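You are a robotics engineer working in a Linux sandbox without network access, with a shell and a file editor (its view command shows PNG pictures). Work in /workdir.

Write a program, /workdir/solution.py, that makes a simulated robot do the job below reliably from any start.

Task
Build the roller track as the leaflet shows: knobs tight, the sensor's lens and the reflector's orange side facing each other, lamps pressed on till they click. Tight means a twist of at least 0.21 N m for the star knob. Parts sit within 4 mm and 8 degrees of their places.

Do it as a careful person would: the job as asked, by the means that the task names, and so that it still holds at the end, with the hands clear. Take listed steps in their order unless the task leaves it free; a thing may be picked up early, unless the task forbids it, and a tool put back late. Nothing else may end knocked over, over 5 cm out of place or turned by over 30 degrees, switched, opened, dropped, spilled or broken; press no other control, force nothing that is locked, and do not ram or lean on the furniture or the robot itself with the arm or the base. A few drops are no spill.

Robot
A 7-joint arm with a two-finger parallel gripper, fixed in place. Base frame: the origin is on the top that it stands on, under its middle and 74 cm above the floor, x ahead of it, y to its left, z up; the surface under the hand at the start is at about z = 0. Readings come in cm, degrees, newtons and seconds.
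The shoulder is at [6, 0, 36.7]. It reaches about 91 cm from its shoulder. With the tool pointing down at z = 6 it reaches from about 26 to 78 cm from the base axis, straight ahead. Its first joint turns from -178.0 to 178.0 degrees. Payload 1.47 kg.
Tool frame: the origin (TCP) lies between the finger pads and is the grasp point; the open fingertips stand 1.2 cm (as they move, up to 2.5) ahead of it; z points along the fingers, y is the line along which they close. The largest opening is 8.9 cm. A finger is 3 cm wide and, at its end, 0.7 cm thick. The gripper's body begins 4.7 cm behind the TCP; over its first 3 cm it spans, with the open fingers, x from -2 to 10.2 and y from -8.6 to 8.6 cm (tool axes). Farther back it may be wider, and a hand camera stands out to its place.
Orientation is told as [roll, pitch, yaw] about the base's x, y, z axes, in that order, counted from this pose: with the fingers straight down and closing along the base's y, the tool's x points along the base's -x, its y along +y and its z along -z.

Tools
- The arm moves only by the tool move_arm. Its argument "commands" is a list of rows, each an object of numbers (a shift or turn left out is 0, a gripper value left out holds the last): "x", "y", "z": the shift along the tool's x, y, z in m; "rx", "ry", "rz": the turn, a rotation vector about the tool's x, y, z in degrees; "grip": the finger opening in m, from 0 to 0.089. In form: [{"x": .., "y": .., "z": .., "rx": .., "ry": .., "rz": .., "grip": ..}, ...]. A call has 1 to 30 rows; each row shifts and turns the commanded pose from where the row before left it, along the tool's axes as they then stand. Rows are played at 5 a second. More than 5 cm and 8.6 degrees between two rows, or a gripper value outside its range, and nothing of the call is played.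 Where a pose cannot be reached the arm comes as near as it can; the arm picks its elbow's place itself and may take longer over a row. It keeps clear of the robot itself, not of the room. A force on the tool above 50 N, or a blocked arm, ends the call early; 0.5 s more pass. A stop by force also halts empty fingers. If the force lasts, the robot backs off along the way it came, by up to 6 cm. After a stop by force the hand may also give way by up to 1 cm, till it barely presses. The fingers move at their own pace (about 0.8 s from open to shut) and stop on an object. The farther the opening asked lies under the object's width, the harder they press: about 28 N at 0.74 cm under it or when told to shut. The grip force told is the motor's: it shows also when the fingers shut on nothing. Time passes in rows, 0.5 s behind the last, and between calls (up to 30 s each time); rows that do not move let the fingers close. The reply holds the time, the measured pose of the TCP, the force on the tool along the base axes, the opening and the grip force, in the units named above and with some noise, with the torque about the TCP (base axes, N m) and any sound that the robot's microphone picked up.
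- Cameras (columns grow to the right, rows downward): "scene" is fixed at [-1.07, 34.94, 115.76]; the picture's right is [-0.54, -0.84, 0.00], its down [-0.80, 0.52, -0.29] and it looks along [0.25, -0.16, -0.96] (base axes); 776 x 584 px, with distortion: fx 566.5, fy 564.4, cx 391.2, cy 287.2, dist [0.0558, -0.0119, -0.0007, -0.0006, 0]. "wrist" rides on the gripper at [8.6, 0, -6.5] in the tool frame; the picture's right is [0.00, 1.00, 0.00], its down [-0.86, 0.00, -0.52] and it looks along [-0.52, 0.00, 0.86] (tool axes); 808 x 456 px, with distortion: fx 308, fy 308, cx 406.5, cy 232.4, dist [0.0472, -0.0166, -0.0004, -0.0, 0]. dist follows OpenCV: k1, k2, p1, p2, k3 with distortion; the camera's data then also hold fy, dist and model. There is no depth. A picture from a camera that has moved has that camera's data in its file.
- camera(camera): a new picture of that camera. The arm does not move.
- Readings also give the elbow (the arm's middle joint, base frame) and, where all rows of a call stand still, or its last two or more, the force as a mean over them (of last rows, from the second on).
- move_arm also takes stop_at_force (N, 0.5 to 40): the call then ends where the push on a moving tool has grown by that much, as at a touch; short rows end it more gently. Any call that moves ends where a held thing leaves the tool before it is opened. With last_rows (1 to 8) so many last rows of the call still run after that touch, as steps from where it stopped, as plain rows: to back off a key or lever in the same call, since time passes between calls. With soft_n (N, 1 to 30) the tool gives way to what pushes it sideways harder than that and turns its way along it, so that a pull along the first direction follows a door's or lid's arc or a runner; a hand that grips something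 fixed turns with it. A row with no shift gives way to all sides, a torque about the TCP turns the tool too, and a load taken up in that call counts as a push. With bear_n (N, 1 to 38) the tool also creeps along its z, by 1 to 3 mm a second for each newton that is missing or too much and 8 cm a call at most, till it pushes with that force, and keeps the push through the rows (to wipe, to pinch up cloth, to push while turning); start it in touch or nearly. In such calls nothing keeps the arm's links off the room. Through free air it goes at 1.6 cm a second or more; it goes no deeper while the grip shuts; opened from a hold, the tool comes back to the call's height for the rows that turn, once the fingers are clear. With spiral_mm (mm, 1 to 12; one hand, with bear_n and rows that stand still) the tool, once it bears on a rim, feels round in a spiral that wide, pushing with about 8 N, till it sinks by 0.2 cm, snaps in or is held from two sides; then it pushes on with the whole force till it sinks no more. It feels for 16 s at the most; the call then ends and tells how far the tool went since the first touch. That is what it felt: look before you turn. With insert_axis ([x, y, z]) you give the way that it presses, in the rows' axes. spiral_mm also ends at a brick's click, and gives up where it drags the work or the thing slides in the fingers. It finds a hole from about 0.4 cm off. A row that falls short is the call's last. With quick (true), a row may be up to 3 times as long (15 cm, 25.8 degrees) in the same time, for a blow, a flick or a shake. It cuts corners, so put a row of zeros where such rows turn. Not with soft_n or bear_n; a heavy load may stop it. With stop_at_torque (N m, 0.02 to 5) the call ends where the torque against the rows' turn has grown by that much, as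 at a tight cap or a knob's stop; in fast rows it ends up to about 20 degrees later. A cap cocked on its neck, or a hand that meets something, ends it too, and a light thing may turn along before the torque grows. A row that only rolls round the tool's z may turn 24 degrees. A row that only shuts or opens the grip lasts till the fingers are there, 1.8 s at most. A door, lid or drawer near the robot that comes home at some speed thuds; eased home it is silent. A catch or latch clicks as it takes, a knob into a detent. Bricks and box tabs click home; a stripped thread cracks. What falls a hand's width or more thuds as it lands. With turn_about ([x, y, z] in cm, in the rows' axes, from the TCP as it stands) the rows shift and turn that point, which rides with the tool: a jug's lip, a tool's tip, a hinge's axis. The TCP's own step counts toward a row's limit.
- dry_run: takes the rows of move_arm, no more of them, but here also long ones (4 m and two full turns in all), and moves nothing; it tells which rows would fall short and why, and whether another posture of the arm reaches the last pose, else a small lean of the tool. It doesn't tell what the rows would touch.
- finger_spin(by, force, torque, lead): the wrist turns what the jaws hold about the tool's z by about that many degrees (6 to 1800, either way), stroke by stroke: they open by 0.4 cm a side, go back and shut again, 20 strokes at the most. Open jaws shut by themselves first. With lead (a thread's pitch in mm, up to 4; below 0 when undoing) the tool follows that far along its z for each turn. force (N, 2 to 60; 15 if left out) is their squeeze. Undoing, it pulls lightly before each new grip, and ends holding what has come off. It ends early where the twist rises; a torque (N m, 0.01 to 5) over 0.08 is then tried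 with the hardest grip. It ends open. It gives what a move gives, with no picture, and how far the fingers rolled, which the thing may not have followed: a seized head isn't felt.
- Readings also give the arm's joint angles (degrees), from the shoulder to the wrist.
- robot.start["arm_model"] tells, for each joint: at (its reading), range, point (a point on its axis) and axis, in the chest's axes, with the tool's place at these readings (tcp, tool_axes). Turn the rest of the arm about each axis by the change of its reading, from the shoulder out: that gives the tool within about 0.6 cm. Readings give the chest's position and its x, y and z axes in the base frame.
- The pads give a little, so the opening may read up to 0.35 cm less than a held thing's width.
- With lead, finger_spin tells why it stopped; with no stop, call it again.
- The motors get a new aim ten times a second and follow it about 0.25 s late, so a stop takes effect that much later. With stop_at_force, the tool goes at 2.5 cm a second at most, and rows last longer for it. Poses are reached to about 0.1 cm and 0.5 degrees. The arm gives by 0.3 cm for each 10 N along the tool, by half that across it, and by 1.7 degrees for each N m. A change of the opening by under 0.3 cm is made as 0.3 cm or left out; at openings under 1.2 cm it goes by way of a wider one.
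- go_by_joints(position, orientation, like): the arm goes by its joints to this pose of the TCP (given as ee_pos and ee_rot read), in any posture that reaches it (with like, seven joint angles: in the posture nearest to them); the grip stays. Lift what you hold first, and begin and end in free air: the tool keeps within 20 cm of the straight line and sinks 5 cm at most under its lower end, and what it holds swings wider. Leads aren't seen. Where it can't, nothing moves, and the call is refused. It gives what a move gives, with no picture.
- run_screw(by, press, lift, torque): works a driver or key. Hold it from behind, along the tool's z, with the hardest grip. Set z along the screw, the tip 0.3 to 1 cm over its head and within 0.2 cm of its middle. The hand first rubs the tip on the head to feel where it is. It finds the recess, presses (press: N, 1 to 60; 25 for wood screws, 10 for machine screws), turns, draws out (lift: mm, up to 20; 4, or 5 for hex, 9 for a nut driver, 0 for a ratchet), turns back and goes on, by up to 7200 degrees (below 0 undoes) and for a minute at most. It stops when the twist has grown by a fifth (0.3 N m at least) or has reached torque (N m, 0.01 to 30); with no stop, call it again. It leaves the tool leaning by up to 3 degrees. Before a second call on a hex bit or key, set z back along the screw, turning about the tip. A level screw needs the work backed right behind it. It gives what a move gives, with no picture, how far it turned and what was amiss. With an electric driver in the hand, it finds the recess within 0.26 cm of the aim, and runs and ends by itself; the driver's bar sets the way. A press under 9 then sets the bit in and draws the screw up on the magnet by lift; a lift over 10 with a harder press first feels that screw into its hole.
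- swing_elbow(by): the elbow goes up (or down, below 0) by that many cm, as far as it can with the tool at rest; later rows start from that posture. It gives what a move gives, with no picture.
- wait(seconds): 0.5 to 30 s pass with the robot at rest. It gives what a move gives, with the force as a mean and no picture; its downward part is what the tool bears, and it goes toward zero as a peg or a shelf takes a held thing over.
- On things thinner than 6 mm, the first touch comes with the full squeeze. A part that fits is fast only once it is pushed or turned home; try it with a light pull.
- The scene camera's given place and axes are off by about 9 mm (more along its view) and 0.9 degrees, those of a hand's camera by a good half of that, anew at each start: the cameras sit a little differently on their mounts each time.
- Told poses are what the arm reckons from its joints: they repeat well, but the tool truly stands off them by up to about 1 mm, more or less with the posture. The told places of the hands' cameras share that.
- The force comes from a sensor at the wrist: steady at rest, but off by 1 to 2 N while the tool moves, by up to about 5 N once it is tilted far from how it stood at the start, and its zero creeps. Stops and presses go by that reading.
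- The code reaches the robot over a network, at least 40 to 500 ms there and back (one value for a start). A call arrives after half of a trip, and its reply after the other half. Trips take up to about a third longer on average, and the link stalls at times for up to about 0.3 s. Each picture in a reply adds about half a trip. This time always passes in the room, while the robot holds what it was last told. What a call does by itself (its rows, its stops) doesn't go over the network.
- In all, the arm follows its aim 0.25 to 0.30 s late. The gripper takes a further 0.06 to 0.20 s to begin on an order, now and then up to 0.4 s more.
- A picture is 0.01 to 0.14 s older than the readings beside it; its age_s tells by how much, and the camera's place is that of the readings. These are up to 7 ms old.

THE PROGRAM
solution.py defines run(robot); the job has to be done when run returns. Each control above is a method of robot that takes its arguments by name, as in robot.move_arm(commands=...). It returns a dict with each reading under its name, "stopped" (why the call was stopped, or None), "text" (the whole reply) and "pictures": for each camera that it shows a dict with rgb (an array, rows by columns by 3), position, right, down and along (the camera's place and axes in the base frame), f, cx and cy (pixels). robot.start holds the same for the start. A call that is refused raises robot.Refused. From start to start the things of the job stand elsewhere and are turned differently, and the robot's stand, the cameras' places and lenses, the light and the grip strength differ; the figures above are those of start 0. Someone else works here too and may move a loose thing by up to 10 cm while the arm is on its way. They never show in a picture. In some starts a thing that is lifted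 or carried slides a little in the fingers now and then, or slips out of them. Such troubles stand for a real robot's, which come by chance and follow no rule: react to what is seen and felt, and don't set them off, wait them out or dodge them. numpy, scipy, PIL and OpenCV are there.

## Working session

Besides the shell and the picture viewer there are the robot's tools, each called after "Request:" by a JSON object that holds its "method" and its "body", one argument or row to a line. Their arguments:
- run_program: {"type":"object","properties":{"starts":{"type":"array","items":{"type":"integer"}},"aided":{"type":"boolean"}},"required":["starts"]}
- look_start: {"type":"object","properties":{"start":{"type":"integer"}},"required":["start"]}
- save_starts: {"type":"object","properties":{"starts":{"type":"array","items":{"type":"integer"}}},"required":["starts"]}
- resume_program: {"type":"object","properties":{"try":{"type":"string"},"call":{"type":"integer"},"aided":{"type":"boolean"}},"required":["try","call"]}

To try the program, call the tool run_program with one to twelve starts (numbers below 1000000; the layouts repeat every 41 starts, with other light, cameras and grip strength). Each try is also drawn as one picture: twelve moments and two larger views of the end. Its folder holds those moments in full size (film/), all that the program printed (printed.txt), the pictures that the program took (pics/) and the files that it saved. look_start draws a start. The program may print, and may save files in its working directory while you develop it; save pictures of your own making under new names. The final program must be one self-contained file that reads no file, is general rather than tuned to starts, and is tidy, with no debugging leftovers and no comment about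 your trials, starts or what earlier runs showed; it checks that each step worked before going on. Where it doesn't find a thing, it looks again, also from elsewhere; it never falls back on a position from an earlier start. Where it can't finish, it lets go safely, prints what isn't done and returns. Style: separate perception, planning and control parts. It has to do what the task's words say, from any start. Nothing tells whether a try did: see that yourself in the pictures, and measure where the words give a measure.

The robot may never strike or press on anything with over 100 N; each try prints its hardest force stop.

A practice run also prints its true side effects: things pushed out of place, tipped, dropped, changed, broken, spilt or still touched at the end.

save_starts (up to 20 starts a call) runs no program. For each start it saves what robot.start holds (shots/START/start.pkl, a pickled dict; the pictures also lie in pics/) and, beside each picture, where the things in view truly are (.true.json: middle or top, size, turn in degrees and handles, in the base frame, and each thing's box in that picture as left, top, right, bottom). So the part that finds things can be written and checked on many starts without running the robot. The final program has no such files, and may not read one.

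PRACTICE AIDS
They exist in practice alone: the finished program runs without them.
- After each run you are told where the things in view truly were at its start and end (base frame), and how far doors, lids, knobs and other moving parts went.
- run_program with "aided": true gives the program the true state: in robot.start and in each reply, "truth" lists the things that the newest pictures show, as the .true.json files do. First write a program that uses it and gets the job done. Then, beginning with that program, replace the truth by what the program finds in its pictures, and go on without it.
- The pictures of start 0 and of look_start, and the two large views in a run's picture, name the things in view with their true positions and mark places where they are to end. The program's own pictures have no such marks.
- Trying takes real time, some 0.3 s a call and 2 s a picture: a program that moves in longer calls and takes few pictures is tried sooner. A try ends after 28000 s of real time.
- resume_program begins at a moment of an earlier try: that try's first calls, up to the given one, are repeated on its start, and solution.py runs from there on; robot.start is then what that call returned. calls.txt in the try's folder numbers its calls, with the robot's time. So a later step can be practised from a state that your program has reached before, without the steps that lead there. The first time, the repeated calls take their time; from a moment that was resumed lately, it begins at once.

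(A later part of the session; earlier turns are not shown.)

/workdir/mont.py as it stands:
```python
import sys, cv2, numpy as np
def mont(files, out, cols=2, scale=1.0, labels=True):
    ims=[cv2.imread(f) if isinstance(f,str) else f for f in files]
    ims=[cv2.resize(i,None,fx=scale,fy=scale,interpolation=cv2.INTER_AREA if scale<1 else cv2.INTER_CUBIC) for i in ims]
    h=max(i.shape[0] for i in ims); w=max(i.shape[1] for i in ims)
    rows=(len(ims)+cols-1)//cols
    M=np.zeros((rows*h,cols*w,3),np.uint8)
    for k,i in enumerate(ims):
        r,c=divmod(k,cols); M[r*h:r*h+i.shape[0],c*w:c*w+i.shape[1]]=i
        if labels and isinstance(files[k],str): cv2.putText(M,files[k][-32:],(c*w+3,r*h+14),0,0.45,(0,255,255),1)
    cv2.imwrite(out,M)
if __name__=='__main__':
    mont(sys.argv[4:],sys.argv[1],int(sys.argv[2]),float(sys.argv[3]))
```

```bash
cd /workdir; cat src/d_vision.py src/e_finding.py | head -c 29000
```

```text
# ======================================================================================
# Perception: pictures, colours and the fitting of shapes to edges
# ======================================================================================

# Paint: hue (degrees), its tolerance, least and greatest saturation.
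COLOURS = {BLUE: (221, 16, 0.30, 2), CYAN: (202, 10, 0.40, 2), YELLOW: (45, 9, 0.56, 2),
           ORANGE: (22, 9, 0.66, 2), RED: (1, 12, 0.48, 2), GREEN: (133, 20, 0.24, 2), WOOD: (32, 9, 0.26, 0.66)}


def ramp(value, zero, one):
    return np.clip((value - zero) / (one - zero), 0, 1)


def sample(image, pixels):
    """Values of an image at pixel positions given in an array of any shape."""
    flat = pixels.reshape(-1, 2).astype(np.float32)
    rows = -(-len(flat) // 1024)
    grid = np.resize(flat, (rows, 1024, 2))
    values = cv2.remap(image, grid, None, cv2.INTER_LINEAR, borderMode=cv2.BORDER_REPLICATE)
    return values.reshape(rows * 1024, -1)[:len(flat)].reshape(pixels.shape[:-1] + image.shape[2:])


class Camera:
    """What is learnt about a camera: how it truly sits, and how the grey table looks in it."""

    def __init__(self):
        self.mount = np.eye(4)
        self.grey = None
        self.calibrated = False

    def balance(self, pictures):
        pixels = np.concatenate([cv2.blur(rgb, (5, 5))[::4, ::4].reshape(-1, 3) for rgb in pictures]) + 1.0
        pixels = pixels[pixels.mean(1) > 0.6 * np.median(pixels)]
        tint = np.log(pixels / pixels.mean(1, keepdims=True))
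        centre = np.zeros(3)
        for reach in (0.25, 0.12, 0.06, 0.04):
            close = np.linalg.norm(tint - centre, axis=1) < reach
            centre = np.median(tint[close], axis=0)
        self.grey = np.median(pixels[close], axis=0)


class View:
    """One picture, with the pose that it was taken from."""

    def __init__(self, picture, camera, tool=None, opening=None):
        self.rgb, self.camera, self.tool, self.opening = np.ascontiguousarray(picture['rgb']), camera, tool, opening
        axes = Rotation.from_matrix(np.array([picture['right'], picture['down'], picture['along']]).T)
        self.told = pose(picture['position'], axes.as_matrix())
        self.slack = np.zeros(6)
        self.focal = np.array([picture['f'], picture.get('fy', picture['f'])])
        self.middle = np.array([picture['cx'], picture['cy']])
        self.bend = np.array(picture.get('dist', np.zeros(5)), float)
        self.size = np.array(self.rgb.shape[1::-1])
        self.maps, self.telling = {}, {}
        self.depth = self.behind = None
        self.update()

    def update(self):
        self.pose = nudged(self.told @ self.camera.mount, self.slack)
        self.eye = self.pose[:3, 3]

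    def project(self, points):
        local = (points - self.eye) @ self.pose[:3, :3]
        depth = np.maximum(local[..., 2], 1e-3)
        x, y = local[..., 0] / depth, local[..., 1] / depth
        square = np.minimum(x * x + y * y, 2.8)
        k1, k2, p1, p2, k3 = self.bend
        scale = 1 + square * (k1 + square * (k2 + square * k3))
        skew = np.where(square < 2.8, 1.0, 0.0)
        return self.middle + self.focal * np.stack([x * scale + skew * (2 * p1 * x * y + p2 * (square + 2 * x * x)),
                                                    y * scale + skew * (2 * p2 * x * y + p1 * (square + 2 * y * y))], -1)

    def rays(self, pixels):
        matrix = np.array([[self.focal[0], 0, self.middle[0]], [0, self.focal[1], self.middle[1]], [0, 0, 1]])
        flat = cv2.undistortPoints(np.array(pixels, float).reshape(-1, 1, 2), matrix, self.bend).reshape(-1, 2)
        return unit(np.c_[flat, np.ones(len(flat))]) @ self.pose[:3, :3].T

    def shows(self, pixels, border=3):
        """Whether pixels lie in the picture; before calibration, the fingers' corner is left out."""
        inside = ((pixels > border) & (pixels < self.size - 1 - border)).all(-1)
        if self.tool is not None and not self.camera.calibrated:
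            inside &= (pixels[..., 1] < 0.55 * self.size[1]) | (np.abs(pixels[..., 0] / self.size[0] - 0.5) < 0.07)
        return inside

    def fingers(self, grow=0.12):
        if self.tool is None or not self.camera.calibrated:
            return FRAME[:0]
        return finger_shapes(self.opening, grow).at(nudged(self.tool, np.r_[self.slack[:3], 0, 0, 0]))

    def image(self):
        """The picture, slightly smoothed, in units of the table's grey."""
        if 'image' not in self.maps:
            self.maps['image'] = cv2.GaussianBlur((self.rgb / self.camera.grey).astype(np.float32), (0, 0), 0.7)
        return self.maps['image']

    def likeness(self, paint):
        """For each pixel, how well its colour goes with a paint, from 0 to 1."""
        if 'hsv' not in self.maps:
            self.maps['hsv'] = cv2.cvtColor(self.image(), cv2.COLOR_RGB2HSV)
        if paint not in self.maps:
            hue, saturation, value = cv2.split(self.maps['hsv'])
            saturation = saturation * value / (value + 0.04)
            if paint in COLOURS:
                middle, spread, low, high = COLOURS[paint]
                like = (ramp(np.abs(wrapped(hue - middle)), spread + 3, spread - 3)
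                        * ramp(saturation, low - 0.07, low + 0.07) * ramp(saturation, high + 0.07, high - 0.07)
                        * ramp(value, 0.08, 0.18))
            elif paint == BLACK:
                like = ramp(value, 0.62, 0.38) * ramp(saturation * value, 0.17, 0.09)
            elif paint == WHITE:
                like = ramp(saturation, 0.36, 0.2) * ramp(value, 0.3, 0.5)
            elif paint == PAPER:
                red, _, blue = cv2.split(cv2.blur(self.image(), (3, 3)))
                warmth = (red - blue) / (value + 0.05)
                like = ramp(warmth, 0.005, 0.04) * ramp(warmth, 0.22, 0.15)
            elif paint == BRIGHT:
                usual = cv2.medianBlur(np.clip(value * 100, 1, 255).astype(np.uint8), int(4000 / self.eye[2]) | 1) / 100
                like = ramp(value / np.maximum(usual, 0.95 * np.median(value)), 1.08, 1.25) * ramp(saturation, 0.3, 0.18)
            elif paint == SHINY:
                size = 0.3 * self.focal[0] / self.eye[2]
                change = np.hypot(*np.gradient(cv2.GaussianBlur(np.log(value + 0.1), (0, 0), size / 2))) * size
                like = ramp(cv2.GaussianBlur(change, (0, 0), size), 0.04, 0.14) * ramp(saturation * value, 0.25, 0.12)
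            else:
                like = np.ones_like(value)
            self.maps[paint] = like.astype(np.float32)
        return self.maps[paint]

    def learn_backdrop(self, known):
        """Notes how far the known things are, and their paints, at every third pixel."""
        columns, rows = np.meshgrid(*(np.arange(1, size, 3) for size in self.size))
        solid = known + self.fingers(0.2)
        depth, piece, _ = solid.cast(self.eye, self.rays(np.stack([columns, rows], -1)))
        self.depth = ndimage.minimum_filter(depth.reshape(rows.shape), 2)
        self.behind = np.where(piece < 0, PLAIN, solid.paint[piece]).reshape(rows.shape)
        self.telling = {}

    def reaches(self, points):
        """Whether points are in the picture and in front of the backdrop; their pixels and backdrop cells."""
        pixels = self.project(points)
        column, row = np.moveaxis(np.clip(pixels // 3, 0, np.array(self.depth.shape[::-1]) - 1).astype(int), -1, 0)
        ahead = np.linalg.norm(points - self.eye, axis=-1) < self.depth[row, column] + 0.6
        return self.shows(pixels) & ahead, pixels, (row, column)

    def testimony(self, points, paint):
        """How much the view has to say on whether points bear a paint, and what it says."""
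        if paint not in self.telling:
            alike = [PAPER, paint] + ([METAL, BLACK] if paint in (BRIGHT, SHINY) else [])
            self.telling[paint] = ~ndimage.maximum_filter(np.isin(self.behind, alike), 3)
        seen, pixels, cells = self.reaches(points)
        return seen & self.telling[paint][cells], sample(self.likeness(paint), pixels)


class Contour:
    """The edges of a solid that a view should show, and where the picture has them."""

    def __init__(self, solid, view, others=None, gap=4.0, fingers=None):
        self.view = view
        scale = np.linalg.norm(solid.centre - view.eye, axis=1).mean() / view.focal[0]
        points, tangents = solid.outline(view.eye, gap * scale)
        keep = view.shows(view.project(points))
        points, tangents = points[keep], tangents[keep]
        rays = unit(points - view.eye)
        depth = np.linalg.norm(points - view.eye, axis=1)
        across = np.cross(rays, tangents)
        fingers = view.fingers() if fingers is None else fingers
        scene = union([solid, fingers] + ([] if others is None else [others]))
        keep = (solid.cast(view.eye, rays)[0] > depth - 0.06) & (np.linalg.norm(across, axis=1) > 0.25)
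        keep &= scene[len(solid):].cast(view.eye, rays)[0] > depth - 0.5
        points, tangents, rays, depth, across = (a[keep] for a in (points, tangents, rays, depth, unit(across)))
        sides = []
        for sign in (-1, 1):
            beside = unit(rays + sign * across * 1.6 / view.focal[0])
            far, piece, normal = scene.cast(view.eye, beside)
            hit = view.eye + beside * np.minimum(far, 1e3)[:, None]
            sides.append((piece, normal, hit, np.where(piece < 0, PLAIN, scene.paint[piece])))
        (piece_a, normal_a, hit_a, paint_a), (piece_b, normal_b, hit_b, paint_b) = sides
        own = np.stack([(piece >= 0) & (piece < len(solid)) for piece in (piece_a, piece_b)], 1)
        on_finger = np.stack([(piece >= len(solid)) & (piece < len(solid) + len(fingers))
                              for piece in (piece_a, piece_b)], 1).any(1)
        crease = ((normal_a * normal_b).sum(1) < 0.8) | (np.abs(((hit_a - hit_b) * normal_a).sum(1)) > 0.25)
        border = (paint_a != paint_b) | ~own.all(1)
        keep = own.any(1) & (border | crease) & ~(on_finger & (paint_a == paint_b))
        self.points, self.border, self.own = points[keep], border[keep], own[keep]
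        self.paints = np.stack([paint_a, paint_b], 1)[keep]
        self.pixels = view.project(self.points)
        self.along = unit(view.project(self.points + 0.01 * tangents[keep]) - self.pixels)
        self.normal = self.along[:, ::-1] * (1, -1)
        toward = view.project(self.points + 0.01 * across[keep]) - self.pixels
        self.normal *= np.sign((self.normal * toward).sum(1))[:, None]
        self.slope = np.stack([((view.project(self.points + 0.01 * axis) - self.pixels) * self.normal).sum(1) * 100
                               for axis in np.eye(3)], 1)

    def search(self, reach):
        """Offsets (pixels, along the normals) of the best edges within reach, and their quality."""
        if not len(self.points):
            return np.zeros(0), np.zeros(0)
        steps = np.arange(-np.ceil(reach) - 3, np.ceil(reach) + 4)
        line = self.pixels[:, None] + steps[:, None] * self.normal[:, None]
        colour = np.mean([sample(self.view.image(), line + aside * self.along[:, None])
                          for aside in (-1.5, 0, 1.5)], 0)
        change = colour[:, 2:] - colour[:, :-2]
        light = change.mean(2, keepdims=True)
        size = np.sqrt(light[..., 0] ** 2 + 1.5 * ((change - light) ** 2).sum(2))
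        before, here, after = size[:, 1:-3], size[:, 2:-2], size[:, 3:-1]
        strength = here / (colour[:, 3:-3].mean(2) + 0.15)
        quality = np.where((here >= before) & (here > after), ramp(strength, 0.04, 0.2) + 0.3 * np.minimum(strength, 1), 0)
        for paint in np.unique(self.paints):
            if paint < METAL:
                rows = (self.paints == paint).any(1)
                like = sample(self.view.likeness(paint), line[rows])
                for side, seen in enumerate((like[:, 1:-5], like[:, 5:-1])):
                    expected = (self.paints[rows, side] == paint)[:, None]
                    mine = self.own[rows, side][:, None]
                    quality[rows] *= np.where(expected, np.where(mine, 0.1 + 0.9 * seen, 0.6 + 0.4 * seen),
                                              1 - (0.4 if paint in (PAPER, BLACK, WHITE) else 0.75) * seen)
        best = (quality * np.exp(-(steps[3:-3] / reach) ** 2)).argmax(1)
        pick = np.arange(len(best)), best
        fine = 0.5 * (before[pick] - after[pick]) / (before[pick] - 2 * here[pick] + after[pick] - 1e-6)
        return steps[3:-3][best] + np.clip(fine, -0.5, 0.5), np.minimum(quality[pick], 1)

    def rows(self, origin):
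        """How the edges move along their normals when the solid is nudged about origin."""
        return np.c_[self.slope, np.cross(self.points - origin, self.slope)]


def robust_step(rows, offsets, weights, scale, stiffness, pull):
    """The step that best explains the offsets, held to pull by the stiffness matrix."""
    step = np.zeros(rows.shape[1])
    for widen in (2.0, 1.3, 1.0, 1.0):
        weight = weights / (1 + ((offsets - rows @ step) / (scale * widen)) ** 2) ** 2 / (4 * scale) ** 2
        normal = rows.T @ (rows * weight[:, None]) + stiffness
        step = np.linalg.solve(normal, rows.T @ (weight * offsets) + stiffness @ pull)
    return step, normal


def stiffness_of(shift, turn, axes=np.eye(3)):
    """Stiffness that lets a pose stray by about shift (cm) and turn (degrees) along the axes."""
    matrix = np.zeros((6, 6))
    matrix[:3, :3] = axes / (np.ones(3) * shift) ** 2 @ axes.T
    matrix[3:, 3:] = axes / np.radians(np.ones(3) * turn) ** 2 @ axes.T
    return matrix


def fit(shape, start, views, others, stiffness, reaches=(10, 6, 4, 2.5, 2), gap=4.0, pivot=None, anchor=None):
    """Moves a shape from start onto its edges; gives the pose and the share of its border found."""
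    middle = pose(shape.centre.mean(0) if pivot is None else pivot)
    here, anchor = start @ middle, (start if anchor is None else anchor) @ middle
    shape = shape.at(inverse(middle))
    found = 0.0
    for reach in reaches:
        contours = [Contour(shape.at(here), view, others, gap) for view in views]
        rows = np.concatenate([contour.rows(here[:3, 3]) for contour in contours])
        if len(rows) < 8:
            return start, 0.0
        border = np.concatenate([contour.border for contour in contours])
        offsets, quality = map(np.concatenate, zip(*(contour.search(reach) for contour in contours)))
        step, _ = robust_step(rows, offsets, quality * np.where(border, 1, 0.4), max(0.6, reach / 3), stiffness,
                              difference(here, anchor))
        here = nudged(here, step)
        found = (border * ramp(quality, 0.05, 0.4) * ramp(np.abs(offsets - rows @ step), 1.8, 0.8)).sum() / (border.sum() + 4)
    return here @ inverse(middle), found


def calibrate(frame, views, camera, reaches=(22, 16, 11, 8, 5, 4, 3, 2, 2)):
    """Finds the frame's pose and the camera's true seat together, from views of the frame."""
    count = len(views)
    stiffness = np.zeros((12 + 6 * count,) * 2)
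    stiffness[:6, :6] = stiffness_of((5, 5, 0.05), (0.03, 0.03, 10))
    stiffness[6:12, 6:12] = stiffness_of(0.6, 1.0)
    for reach in reaches:
        rows, offsets, weights = [], [], []
        for i, view in enumerate(views):
            contour = Contour(FRAME.at(frame), view, gap=5.0)
            offset, quality = contour.search(reach)
            block = np.zeros((len(offset), len(stiffness)))
            own = -contour.rows(view.eye)
            block[:, :6] = contour.rows(frame[:3, 3])
            block[:, 6:12] = np.c_[own[:, :3] @ view.told[:3, :3], own[:, 3:] @ view.told[:3, :3]]
            block[:, 12 + 6 * i:18 + 6 * i] = own
            stiffness[12 + 6 * i:18 + 6 * i, 12 + 6 * i:18 + 6 * i] = stiffness_of(0.05, 0.06)
            rows.append(block)
            offsets.append(offset)
            weights.append(quality * np.where(contour.border, 1, 0.3 if reach < 6 else 0))
        rows, offsets, weights = map(np.concatenate, (rows, offsets, weights))
        level = flat_pose(*frame[:2, 3], heading(frame[:3, 0]))
        pull = np.concatenate([difference(frame, level), difference(camera.mount, np.eye(4))]
                              + [-view.slack for view in views])
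        step, _ = robust_step(rows, offsets, weights, max(0.5, reach / 3), stiffness, pull)
        frame, camera.mount = nudged(frame, step[:6]), nudged(camera.mount, step[6:12])
        camera.calibrated = camera.calibrated or reach < 5
        for i, view in enumerate(views):
            view.slack = view.slack + step[12 + 6 * i:18 + 6 * i]
            view.update()
    return frame, (weights * (np.abs(offsets - rows @ step) < 1)).sum() / (weights.sum() + 1e-6)


# ======================================================================================
# Perception: finding the frame, the holders and the parts
# ======================================================================================

CELL = 0.5
SURE, DOUBTFUL = 0.6, 0.3
SLOPES = (0, -9, 9, -20, 20)


class Plot:
    """A level grid on which the evidence of several views is gathered."""

    def __init__(self, centre, half_x, half_y):
        self.centre = centre
        self.cells = np.stack(np.meshgrid(np.arange(-half_x, half_x, CELL), np.arange(-half_y, half_y, CELL), [0.0],
                                          indexing='ij'), -1)[:, :, 0]

    def points(self, height):
        return apply(self.centre, self.cells + height * Z)

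    def evidence(self, views, paint, height):
        """For each cell, the share of the views that show the paint there at this height."""
        points, seen, shown = self.points(height), 0.3, 0.0
        for view in views:
            weight, like = view.testimony(points, paint)
            seen, shown = seen + weight, shown + weight * like
        return shown / seen

    def best_matches(self, evidence, template, size, count, apart_by):
        """Flat poses where a template, a function of |x| and |y|, agrees best with the evidence."""
        steps = np.arange(-size, size + CELL / 2, CELL)
        offsets = np.stack(np.meshgrid(steps, steps, indexing='ij'), -1)
        yaws = np.arange(0, 180, 3.0)
        scores = []
        for yaw in yaws:
            kernel = template(*np.abs(np.moveaxis(offsets @ spin(2, yaw)[:2, :2], -1, 0))).astype(np.float32)
            scores.append(cv2.filter2D(evidence.astype(np.float32), -1, kernel / kernel[kernel > 0].sum(),
                                       borderType=cv2.BORDER_CONSTANT))
        best, turn, matches = np.max(scores, 0), np.argmax(scores, 0), []
        for _ in range(count):
            cell = np.unravel_index(best.argmax(), best.shape)
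            place = flat_pose(*self.cells[cell][:2], yaws[turn[cell]])
            matches.append((best[cell], self.centre @ place))
            best[(np.abs(apply(inverse(place), self.cells)[..., :2]) < apart_by).all(-1)] = -np.inf
        return matches


def spot_frame(views):
    """Roughly where the frame's two blue bars are, its x pointing away from the robot, and how sure that is."""
    plot = Plot(pose((30, 0, 0)), 55, 75)
    points, seen, blue = plot.points(5.5), 0.3, 0.0
    for view in views:
        pixels = view.project(points)
        seen, blue = seen + view.shows(pixels), blue + view.shows(pixels) * sample(view.likeness(BLUE), pixels)
    score, frame = plot.best_matches(np.sqrt(blue / seen), lambda x, y: np.where(
        (np.abs(x - 9.6) < 1.8) & (y < 20.5), 1, -0.4 * ((np.abs(x - 9.6) < 5) & (y < 24))), 28, 1, 1)[0]
    return (frame if frame[:3, 0] @ frame[:3, 3] > 0 else frame @ turned(2, 180)), score


def bar_template(half_x, half_y, rim=1.0):
    return lambda x, y: np.where((x < half_x) & (y < half_y), 1, -0.6 * ((x < half_x + rim) & (y < half_y + rim)))


def nearest_views(views, point, count):
    """The views that show a point best."""
    def merit(view):
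        hidden = view.depth is not None and not view.reaches(point)[0]
        return np.linalg.norm(point - view.eye) * (2.0 if hidden else 1)
    return sorted((view for view in views if view.shows(view.project(point), 10)), key=merit)[:count]


FLAT = stiffness_of((3, 3, 0.02), (0.05, 0.05, 15))


def find_leaflet(frame, views):
    """The leaflet stands beyond the lamp's side: it is where the warm paper ends at its borders."""
    border = [(y, z) for y in (-1, 1) for z in np.linspace(-0.9, 0.9, 12)]
    border = np.array(border + [(y, z) for z, y in border])
    sheet = pose(LEAFLET.centre[0], LEAFLET.axes[0])
    places = np.array([frame @ flat_pose(x, y, yaw)
                       for x in range(13, 31) for y in range(-12, 13) for yaw in range(-24, 25, 3)])
    views, score = nearest_views(views[::-1], apply(frame, (29, 0, 13)), 6), 0.0
    for sign in (1, -1):
        probes = apply(sheet, np.c_[np.zeros(len(border)), border * (LEAFLET.half[0, 1:] - 0.9 * sign)])
        points = places[:, None, :3, 3] + probes @ np.swapaxes(places[:, :3, :3], 1, 2)
        for view in views:
            pixels = view.project(points)
            score = score + sign * ((sample(view.likeness(PAPER), pixels) - 0.5) * view.shows(pixels)).sum(1)
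    return fit(LEAFLET[:1], places[np.argmax(score)], views, FRAME.at(frame), FLAT, (8, 5, 3), gap=8.0)[0]


def find_holder(shape, half_x, half_y, wood, plot, views, others):
    """The pose of the rack or the board, from the evidence of wood; what stands on its plate tells the way round."""
    place = plot.best_matches(wood, bar_template(half_x, half_y, 2.5), half_x + 8, 1, 1)[0][1]
    views = nearest_views(views, place[:3, 3], 4)
    place = max((fit(shape, place @ turned(2, turn), views, others, FLAT, (12, 8, 5, 3, 2), gap=6.0) for turn in (0, 180)),
                key=lambda found: found[1])[0]
    ways = [fit(shape, place @ turned(2, turn), views, others, FLAT, (4, 3, 2), gap=6.0)[0] for turn in (0, 180)]
    return max(ways, key=lambda way: fit(shape[1:], way, views, others, FLAT / 0.1 ** 2, (3, 2), gap=3.0)[1])


def agreement(kind, places, views):
    """For each pose of a part: how much its paints speak for it, and the share of them that is seen."""
    gain, total = np.zeros(len(places)), np.full(len(places), 1e-6)
    turns = np.swapaxes(places[:, :3, :3], 1, 2)
    for paint in np.unique(kind.paints):
        cue = {WHITE: BRIGHT, METAL: SHINY}.get(paint, paint)
        if cue in kind.cues or (cue < METAL and not kind.bar):
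            points = places[:, None, :3, 3] + kind.points[kind.paints == paint] @ turns
            normals = kind.normals[kind.paints == paint] @ turns
            for view in views:
                weight, like = view.testimony(points, cue)
                if cue == BRIGHT:
                    like = np.where(normals[..., 2] > 0.7, 0.3 + 1.2 * like, 0.6 * view.testimony(points, WHITE)[1])
                weight = weight * np.maximum((normals * unit(view.eye - points)).sum(-1), 0)
                gain += (weight * (like - 0.45)).sum(1)
                total += weight.sum(1)
    return gain, gain / total + 0.45


def clues(kind, plot, views, known):
    """Spots where the paints suggest a part of this kind, as flat poses, the likeliest first."""
    heights = kind.bar[2] if kind.bar else (1.4, 2.8) if kind.round else (1.0, 2.4, 6.4, 7.6)
    ranked = []
    for cue in kind.cues:
        found, kept = [], []
        for height in heights:
            free = known.distance(plot.points(height), 1.0)
            evidence = plot.evidence(views, cue, height) * (free > 0.4)
            if kind.bar:
                matches = plot.best_matches(evidence - (free < -0.05), bar_template(*kind.bar[:2], 0.6), kind.bar[1] + 1.5,
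                                            kind.count + 8, (2.5, 1.3 * kind.bar[1]))
            else:
                spots = ndimage.gaussian_filter(evidence, 1.8) - 0.8 * ndimage.gaussian_filter(evidence, 5)
                peaks = np.argwhere((spots == ndimage.maximum_filter(spots, 5)) & (spots > 0.05))
                matches = [(2 * spots[i, j], plot.centre @ pose(plot.cells[i, j])) for i, j in peaks]
            found += [(strength, shifted(place, height * Z)) for strength, place in matches if strength > 0.12]
        for _, place in sorted(found, key=lambda clue: -clue[0])[:60]:
            if all(apart(place, other)[0] > 1.8 for other in kept):
                kept.append(place)
        ranked += enumerate(kept)
    return [place for _, place in sorted(ranked, key=lambda clue: clue[0])]


def guesses(kind, clue, known, slopes):
    """Poses in which a part may rest at a clue; each group holds the shifts of one rest and turn."""
    spot = clue[:3, 3]
    below = spot[2] + 0.5 - known.cast(spot + 0.5 * Z, -Z[None])[0][0]
    steps = np.arange(-1.2, 1.3, 0.6)
    shifts = [(x, y, 0) for x in steps for y in ([0] if kind.bar else steps)]
    for rest, slope in itertools.product(kind.rests, slopes):
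        middle = apply(rest, kind.middle)
        leaning = pose(middle, spin(0, slope)) @ shifted(rest, -middle)
        leaning = shifted(leaning, -kind.foot(leaning) * Z)
        if kind.bar:
            turns, hub = (0,) if kind.round else (0, 180), np.zeros(3)
            floors = {0.0, max(0.0, spot[2] - apply(leaning, kind.middle)[2])}
        else:
            turns = (0,) if kind.round and abs(leaning[2, 2]) > 0.99 else range(0, 360, 20)
            floors, hub = {0.0, round(max(below, 0.0), 1)}, apply(leaning, kind.middle if kind.round else 6.4 * Z) * (1, 1, 0)
        for floor, turn in itertools.product(floors, turns):
            base = pose(spot * (1, 1, 0) + floor * Z, clue[:3, :3] @ spin(2, turn))
            yield [base @ shifted(leaning, shift - hub) for shift in shifts]


def upright_about_axis(kind, place):
    """The like pose of a round part whose x points up as far as it can."""
    if not kind.round or abs(place[2, 2]) > 0.95:
        return place
    return place @ turned(2, heading(place[2, :2]))


def loose(kind, place):
    return stiffness_of(1.5, (20, 20, 0.1 if kind.round else 20), place[:3, :3])


def judged(kind, place, views, known, stiffness, reaches=(6, 4, 3, 2, 2)):
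    """A part's pose fitted to the views, and how well they bear it out (0 to 1)."""
    place, edges = fit(kind.shape, place, views, known, stiffness, reaches, 4.0 if kind.bar else 2.5, kind.middle)
    paints = agreement(kind, place[None], views)[1][0]
    sunk = max(-kind.foot(place), (kind.depths - known.distance(apply(place, kind.core), 2.0)).max())
    return place, edges * ramp(paints, 0.15, 0.6) * ramp(sunk, 1.1, 0.5)


def settled(kind, place, score, views, known):
    """The level pose in place of a fitted one, if the views bear that out as well."""
    ups = [rest[2, :3] for rest in kind.rests]
    if kind.round and abs(place[2, 2]) < 0.7:
        ups = [unit(place[2, :3] * (1, 1, 0))]
    up = place[:3, :3] @ min(ups, key=lambda own: angle_between(own, place[2, :3]))
    middle = apply(place, kind.middle)
    level = pose(middle, aligning(up, Z) @ place[:3, :3]) @ pose(-kind.middle)
    floors = np.array([0.0, RAIL_PLATE, RACK_FLOOR, RACK_AXLE - 1.25, BOARD_TOP])
    lift = min(floors - kind.foot(level), key=lambda rise: abs(rise) - 0.1 * (rise == -kind.foot(level)))
    if angle_between(up, Z) < 12 and abs(lift) < 0.35:
        level, level_score = judged(kind, shifted(level, lift * Z), views, known, FLAT, (3, 2, 2))
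        if level_score > score - 0.05:
            return upright_about_axis(kind, level), level_score
    return upright_about_axis(kind, place), score


def slid_to_its_ends(kind, place, views, known):
    """A long part's pose, shifted lengthwise to where its ends are seen best."""
    axis, shifts = place[:3, kind.size.argmax()], np.arange(-3.6, 3.7, 0.2)
    merit = -0.02 * np.abs(shifts)
    for view in views:
        contour = Contour(kind.shape.at(place), view, known, 2.0)
        weight = contour.border * np.abs(unit(contour.slope) @ axis) ** 2
        for i, shift in enumerate(shifts):
            contour.pixels = view.project(contour.points + shift * axis)
            offsets, quality = contour.search(2)
            merit[i] += (weight * quality * ramp(np.abs(offsets), 2.0, 0.7)).sum()
    return shifted(place, shifts[merit.argmax()] * axis)


def recognise(kind, clue, views, known, slopes=(0,)):
    """The best pose of a part at a clue, and its score."""
    views = nearest_views(views, clue[:3, 3], 5)
    groups = np.array(list(guesses(kind, clue, known, slopes)))
    gains, shares = (a.reshape(groups.shape[:2]) for a in agreement(kind, groups.reshape(-1, 4, 4), views))
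    tried, fits = [], []
    for i in np.argsort(-gains.max(1)):
        best = gains[i].argmax()
        place = groups[i, best]
        fresh = all(apart(place, other)[1] > (5 if kind.bar else 35) or abs(place[2, 3] - other[2, 3]) > 1 for other in tried)
        if shares[i, best] > 0.25 and len(tried) < 4 and fresh:
            tried.append(place)
            fits.append(judged(kind, place, views, known, loose(kind, place)))
    place, score = max(fits, key=lambda found: f
```

```bash
cd /workdir; cat src/d_vision.py src/e_finding.py | tail -c +29001; cat dev.py hooks.py build.py; ls; cat v/o1
```

```text
ound[1], default=(None, 0.0))
    if kind.bar and score > 0.1:
        slid = slid_to_its_ends(kind, place, views, known)
        place, score = max((place, score), judged(kind, slid, views, known, loose(kind, slid), (3, 2, 2)),
                           key=lambda found: found[1])
    return settled(kind, place, score, views, known) if score > 0.2 else (place, score)


def confirm(kind, hint, views, known):
    """The pose of a part that is expected at a hint, and its score."""
    views = nearest_views(views, apply(hint, kind.middle), 5)
    if not views or agreement(kind, hint[None], views)[1][0] < 0.25:
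        return hint, 0.0
    place, score = judged(kind, hint, views, known, loose(kind, hint), (5, 3, 2, 2))
    return settled(kind, place, score, views, known) if score > 0.2 else (place, score)


def is_free(kind, place, known):
    return np.mean(known.distance(apply(place, kind.points), 0.5) < 0.1) < 0.25


def find_parts(kind, wanted, plot, views, known, hints=(), slopes=(0,)):
    """Up to so many poses of parts of a kind that the views show beside the known things, with their scores."""
    sure, unsure = [], []

    def attempts():
        for hint in hints:
            if is_free(kind, hint, known):
                yield confirm(kind, hint, views, known)
        for clue in clues(kind, plot, views, known)[:2 * wanted + 14]:
            if known.distance(clue[None, :3, 3])[0] > 0:
                yield recognise(kind, clue, views, known, slopes)

    for place, score in attempts():
        if score > SURE:
            sure.append((place, score))
            known = known + kind.shape.at(place)
        elif score > DOUBTFUL:
            unsure.append((place, score))
        if len(sure) == wanted:
            break
    for place, score in sorted(unsure, key=lambda found: -found[1]):
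        if len(sure) < wanted and is_free(kind, place, known):
            sure.append((place, score))
            known = known + kind.shape.at(place)
    return sure


def rack_places(kind, rack):
    """Where the rack can hold parts of a kind."""
    if kind is END_STOP:
        return [rack @ pose((RACK_STOP, 0, RACK_FLOOR + 3.5))]
    return [rack @ pose((x, 0, RACK_AXLE), LYING) for x in RACK_SLOTS if kind in (STEEL_ROLLER, BRAKE_ROLLER)]
"""dev helpers: from dev import * gives all of src"""
import glob as _g, pickle, json, sys, os, time
for _f in sorted(_g.glob('/workdir/src/*.py')):
    exec(compile(open(_f).read(),_f,'exec'),globals())
from mont import mont
np.set_printoptions(precision=2,suppress=True,linewidth=170)
def loadpic(f):
    c=json.load(open(f.replace('.png','.json')));c['rgb']=cv2.imread(f)[:,:,::-1];return c
def draw(view,solids,im=None,s=1,gain=1.6,blockers=None,col=(0,255,0),sp=2.0):
    if im is None:
        im=cv2.convertScaleAbs(np.ascontiguousarray(view.rgb[:,:,::-1]),alpha=gain); im=cv2.resize(im,None,fx=s,fy=s,interpolation=cv2.INTER_CUBIC)
    for so in solids:
        c=Contour(so,view,blockers,sp)
        for u in c.pixels:
            x,y=int(round((u[0]+.5)*s-.5)),int(round((u[1]+.5)*s-.5))
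            im[max(y,0):y+1+(s>1),max(x,0):x+1+(s>1)]=col
    return im
def cropat(view,im,P,s,r):
    u=view.project(np.array(P,float))*s;M=np.array([[1,0,r-round(u[0])],[0,1,r-round(u[1])]],float)
    return cv2.warpAffine(im,M,(2*r,2*r))
def loadsurvey(f):
    s=pickle.load(open(f,'rb'));cam=Camera();views=[]
    for v in s['views']:
        p=dict(v['pic']);p['rgb']=cv2.imdecode(np.frombuffer(p['rgb'],np.uint8),1)
        w=View(p,cam,opening=v['opening']);w.tool=w.told@inverse(s['seat']);w.tag=v['tag'];views.append(w)
    cam.balance([w.rgb for w in views]);return cam,views
def ortho(views,F,z=0,xr=(-50,50),yr=(-75,75),res=.2):
    xs=np.arange(xr[1],xr[0],-res);ys=np.arange(yr[1],yr[0],-res)
    P=apply(F,np.stack(np.meshgrid(xs,ys,[z],indexing='ij'),-1)[:,:,0]);acc=np.zeros(P.shape);best=np.full(P.shape[:2],1e9)
    for v in views:
        u=v.project(P);d=np.linalg.norm(P-v.eye,axis=-1);ok=v.shows(u)&((u[...,1]<290)|(abs(u[...,0]-404)<110));d[~ok]=1e9
        m=d<best;acc[m]=sample(v.image(),u)[m];best=np.minimum(best,d)
    return np.ascontiguousarray(np.clip(acc[:,:,::-1]*140,0,255).astype(np.uint8))
NS=(1,3,4,5,6,8,9,12,19,22,26,28)
def survey(n):
    cam,views=loadsurvey(f'runs/018_start{n}/survey.pkl');F,cam.mount,sl=pickle.load(open('v/cal.pkl','rb'))[n];cam.calibrated=True
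    for v,s in zip(views,sl): v.slack=s;v.update()
    return F,views
def truths(n):
    out={}
    for f in _g.glob(f'/workdir/shots/{n}/pics/*.true.json'):
        for t in json.load(open(f))['things']: out[(t['name'],tuple(t['centre']))]=t
    return list(out.values())
KN={k.name:k for k in KINDS}
def loadstate(run,call=None,tag='*'):
    fs=sorted(_g.glob(f'/workdir/runs/{run}/state/*_{tag}.pkl'));f=[x for x in fs if call is None or int(os.path.basename(x)[:4])<=call][-1]
    d=pickle.load(open(f,'rb'));sc=None
    if 'frame' in d:
        sc=Scene(d['frame']);sc.furniture=Solid(*d['furniture']);sc.backdrop=Solid(*d['backdrop']);sc.rack=d['rack']
        for a,P,s,st in d['parts']:
            p=Part(KN[a],P,s);p.step=None if st is None else STEPS[st];p.front_known=True;sc.parts.append(p)
        d['held']=None if d['held'] is None else sc.parts[d['held']];d['grip']=d['grip'] and Grip(*d['grip'])
    return d,sc
def loadviews(run,c0,c1):
    """views taken at calls c0..c1"""
    fs=sorted(_g.glob(f'/workdir/runs/{run}/state/*_look.pkl'));out=[];cam=Camera();cam.calibrated=True
    last=pickle.load(open(fs[-1],'rb'));cam.mount=last['mount'];cam.grey=last['grey']
    for i,f in enumerate(fs):
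        if c0<=int(os.path.basename(f)[:4])<=c1:
            d=pickle.load(open(f,'rb'));v=View(loadpic(sorted(_g.glob(f'/workdir/runs/{run}/pics/*_wrist.png'),key=lambda n:int(os.path.basename(n).split('_')[0]))[i+2]),cam,d['view']['tool'],d['view']['opening']);v.told=d['view']['told'];v.update();v.call=d['call'];v.truth=d['truth'];out.append(v)
    return out
def savescene(sc,n):
    pickle.dump(dict(frame=sc.frame,furniture=sc.furniture.fields(),backdrop=sc.backdrop.fields(),rack=sc.rack,held=None,grip=None,parts=[(p.kind.name,p.pose,p.score,p.step and STEPS.index(p.step)) for p in sc.parts]),open(f'/workdir/v/scene{n}.pkl','wb'))
def loadscene(n):
    d=pickle.load(open(f'/workdir/v/scene{n}.pkl','rb'));sc=Scene(d['frame']);sc.furniture=Solid(*d['furniture']);sc.backdrop=Solid(*d['backdrop']);sc.rack=d['rack']
    for a,P,s,st in d['parts']:
        p=Part(KN[a],P,s);p.step=None if st is None else STEPS[st];p.front_known=True;sc.parts.append(p)
    return sc
PAL={BLUE:(200,80,20),CYAN:(220,170,40),YELLOW:(20,190,230),ORANGE:(20,120,240),RED:(30,30,210),GREEN:(50,160,40),WOOD:(100,160,210),PAPER:(230,240,245),BLACK:(50,50,50),WHITE:(250,250,250),METAL:(170,170,170),PLAIN:(120,120,120)}
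def render(solid,eye,at,size=(500,400),f=700):
    eye,at=np.array(eye,float),np.array(at,float);z=unit(at-eye);x=unit(np.cross(z,Z+1e-3*X));y=np.cross(z,x)
    u,v=np.meshgrid(np.arange(size[0])-size[0]/2,np.arange(size[1])-size[1]/2);rays=unit(u[...,None]*x+v[...,None]*y+f*z).reshape(-1,3)
    im=np.zeros((len(rays),3))
    for i in range(0,len(rays),20000):
        d,p,n=solid.cast(eye,rays[i:i+20000]);c=np.array([PAL[k] for k in solid.paint])[p]*(.65+.35*(n@unit(np.array([.3,.5,.8]))))[:,None];c[p<0]=(200,205,200);im[i:i+20000]=c
    return im.reshape(size[1],size[0],3).astype(np.uint8)
"""dev logging: exec'd after the sources. Writes log.txt and state/*.pkl in the cwd."""
import os,pickle,time as _time,traceback as _tb
class _L: f=None;t=0;calls=0;pics=0;w=None;truth=None
def log(*a):
    if _L.f is None: _L.f=open('log.txt','w');os.makedirs('state',exist_ok=True)
    print(f'{_L.t:6.0f} #{_L.calls:<4}',*[np.round(x,2) if isinstance(x,(float,np.floating,np.ndarray)) else x for x in a],file=_L.f,flush=True)
def loc(p):
    return apply(inverse(_L.w.scene.frame),p) if _L.w and _L.w.scene else p
class Proxy:
    def __init__(s,r): s.r=r;s.start=r.start;s.Refused=r.Refused
    def __getattr__(s,n):
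        def f(**k):
            try: rep=getattr(s.r,n)(**k)
            except s.r.Refused as e: log('   REFUSED',n,str(e)[:60],_L.w and _L.w.arm.joints.round(),np.round(k.get('like',0)),np.round(k.get('position',0)));raise
            _L.calls+=1;_L.t=rep.get('t',_L.t)
            if n=='camera': _L.truth=rep.get('truth')
            if 'ee_pos' in rep:
                tx=rep['text'];h=re.findall(r'heard[^|\n]*',tx)
                if rep['stopped'] or h or n=='finger_spin' or 'bear_n' in k:
                    log('     ',n,{a:b for a,b in k.items() if a not in('commands','like','position','orientation','insert_axis')},loc(np.array(rep['ee_pos'])),'w',rep['width'],'F',rep['wrist_force'],str(rep['stopped'])[:90],h,re.findall(r'fingers rolled[^|]*\| strokes[^|]*',tx), tx[-200:].replace('\n',' ') if 'bear_n' in k else '')
            return rep
        return f
def _wrap(cls,name,before=None,after=None):
    o=getattr(cls,name)
    def f(self,*a,**k):
        if before: before(self,*a,**k)
        t=_time.process_time();r=o(self,*a,**k)
        if after: after(self,r,_time.process_time()-t,*a,**k)
        return r
    setattr(cls,name,f)
def dumpstate(tag,view=None):
    w=_L.w;sc=w.scene
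    d=dict(tag=tag,call=_L.calls,mount=w.arm.camera.mount,grey=w.arm.camera.grey,seat=w.arm.seat,joints=w.arm.joints,opening=w.arm.opening,truth=_L.truth,fixed=[STEPS.index(s) for s in w.fixed])
    if view: d['view']=dict(told=view.told,tool=view.tool,opening=view.opening,focal=view.focal,middle=view.middle,bend=view.bend)
    if sc: d.update(frame=sc.frame,furniture=sc.furniture.fields(),backdrop=sc.backdrop.fields(),rack=sc.rack,parts=[(p.kind.name,p.pose,p.score,p.step and STEPS.index(p.step)) for p in sc.parts],
        held=sc.parts.index(w.held) if w.held in sc.parts else None,grip=w.grip and tuple(w.grip),failures=w.planner.failures)
    pickle.dump(d,open(f'state/{_L.calls:04d}_{tag}.pkl','wb'))
def _lean(T): return int(round(angle_between(T[:3,2],-Z)))
def _mv(m): return 'None' if not m else f"{m.part.kind.name} at {np.round(loc(m.part.middle()),1)} -> {m.step.name if m.step else np.round(loc(m.drop.place[:3,3]),0)} lean {_lean(m.pick.tool) if m.pick else '-'},{_lean(m.drop.tool)} cost {m.grip.cost:.1f},{m.pick.cost if m.pick else 0:.1f},{m.drop.cost:.1f} op {m.pick.opening if m.pick else 0:.1f},{m.drop.opening:.1f} ways {len(m.pick.loaded) if m.pick else 0}"
def _terr(kind,P):
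    c=[np.array(t['centre']) for t in (_L.truth or []) if kind.name.split()[-1] in t['name']] if isinstance(_L.truth,list) else []
    d=min((apply(P,kind.middle)-x for x in c),key=np.linalg.norm,default=None)
    return '' if d is None or np.linalg.norm(d)>3 else f'err {np.round(d,2)}'
_wrap(Worker,'__init__',after=lambda s,r,t,*a:setattr(_L,'w',s))
_wrap(Arm,'look',after=lambda s,r,t:dumpstate('look',r))
_wrap(Job,'advance',before=lambda s,st:(log('ADVANCE',st.name),dumpstate('advance')))
_wrap(Job,'recover',before=lambda s,e:(log('SETBACK',str(e),[(p.kind.name,np.round(loc(p.middle()),1)) for p in e.doubtful]),dumpstate('setback')))
_wrap(Job,'survey',before=lambda s:log('SURVEY'))
_wrap(Worker,'look_again',before=lambda s,parts,spot,*a,**k:log(' look_again',[p.kind.name for p in parts],loc(spot)))
_wrap(Worker,'approach',before=lambda s,m:log(' MOVE',_mv(m)))
_wrap(Worker,'grasp',after=lambda s,r,t,m:log('  grasped w',s.arm.opening))
_wrap(Worker,'set_down',before=lambda s:log(' set_down'))
_wrap(Worker,'lower',after=lambda s,r,t,tool:log('  lowered, above',r))
_wrap(Planner,'next_move',after=lambda s,r,t,st:(t>5 or not r) and log(' planned',bool(r),'cpu',t))
_wrap(Scene,'search',before=lambda s,*a,**k:setattr(s,'_old',list(s.parts)),after=lambda s,r,t,v,*a,**k:log('  search',len(v),'views cpu',t,[(p.kind.name,np.round(loc(p.middle()),1).tolist(),round(float(p.pose[2,2]),2),round(float(p.score),2))+(() if p.front_known else ('front?',)) for p in s.parts if p not in s._old],'MISSING' if any(map(s.missing,KINDS)) else '',[k.name for k in KINDS if s.missing(k)]))
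_wrap(Scene,'displaced',after=lambda s,r,t,v:r and log('  DISPLACED',[p.step.name for p in r]))
def _rf(s,r,t,p,v):
    if sys._getframe(2).f_code.co_name in('approach','leave','grasp') or r[1]<.3: log('  refit',sys._getframe(2).f_code.co_name,p.kind.name,'score',r[1],'moved',np.array(apart(p.pose@pose(p.kind.middle),r[0]@pose(p.kind.middle))),_terr(p.kind,r[0]))
_wrap(Scene,'refitted',after=_rf)
def _hp(s,r,t,p,g,v):
    d=difference(pose(),inverse(r[0])@g.tool);pt=apply(inverse(r[0]),g.point)-apply(inverse(g.tool),g.point)
    log('  held score',r[1],'shift',pt,'turn',np.degrees(d[3:]),_terr(p.kind,v.tool@inverse(r[0])))
_wrap(Scene,'held_pose',after=_hp)
_wrap(Scene,'frame_near',after=lambda s,r,t,st,v,h:log('  frame',(r@st.place)[:3,3]-(s.frame@st.place)[:3,3],np.degrees(difference(s.frame,r)[3:])))
_run=run
def run(robot):
    np.set_printoptions(precision=2,suppress=True,linewidth=250)
    log('start')
    try: _run(Proxy(robot))
    except Exception: log(_tb.format_exc());raise
    log('END frame',_L.w.scene.frame[:3,3],heading(_L.w.scene.frame[:3,0]))
import glob,sys
s=''.join(open(f).read() for f in sorted(glob.glob('/workdir/src/*.py')))
if 'dev' in sys.argv: s+='\nimport sys\n'+open('/workdir/hooks.py').read()+''.join(open(f).read() for f in sys.argv[2:])
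open('/workdir/solution.py','w').write(s)
__pycache__
ba.py
build.py
dev.py
ex.py
geo0.py
he0.npy
hooks.py
kin.py
m0.py
m1.py
mont.py
pfit.py
pics
poses0.pkl
probes
py
rect.py
runs
shots
solution.py
src
start0
t.py
v
xp.py
1 red _park[0,0 c1] brak>7[2,0 c2 side] guid>l[0,0 c6 flip] star_park[50,40 c11 flip]!NOROUTE1!NOROUTE2 sens_park[41,50 c15 flip] 27 moves 36s
3 star_park[50,40 c12] gree_park[50,40 c10] 25 moves 15s
```

```bash
cd /workdir; kill -- -$(cat /tmp/bash_jobs.1000/299d696254cf/pid); sleep 1; ls v/*.pkl; python3 build.py dev; ./py -c "import solution; print('ok')"
```

```text
v/cal.pkl
v/det1.pkl
v/det12.pkl
v/det19.pkl
v/det22.pkl
v/det26.pkl
v/det28.pkl
v/det3.pkl
v/det4.pkl
v/det5.pkl
v/det6.pkl
v/det8.pkl
v/det9.pkl
v/frames.pkl
v/rt1.pkl
v/rt8.pkl
v/rt9.pkl
v/scene1.pkl
v/scene12.pkl
v/scene12_0.pkl
v/scene12_10.pkl
v/scene19.pkl
v/scene19_0.pkl
v/scene19_16.pkl
v/scene19_7.pkl
v/scene1_0.pkl
v/scene1_16.pkl
v/scene22.pkl
v/scene22_0.pkl
v/scene26.pkl
v/scene26_0.pkl
v/scene28.pkl
v/scene28_0.pkl
v/scene28_16.pkl
v/scene3.pkl
v/scene3_0.pkl
v/scene3_17.pkl
v/scene4.pkl
v/scene4_0.pkl
v/scene4_1.pkl
v/scene4_2.pkl
v/scene4_3.pkl
v/scene4_4.pkl
v/scene4_5.pkl
v/scene5.pkl
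v/scene6.pkl
v/scene8.pkl
v/scene9.pkl
v/scene9_0.pkl
v/st1.pkl
v/st12.pkl
v/st22.pkl
v/st26.pkl
v/st28.pkl
v/st4.pkl
v/st5.pkl
v/st6.pkl
ok
```

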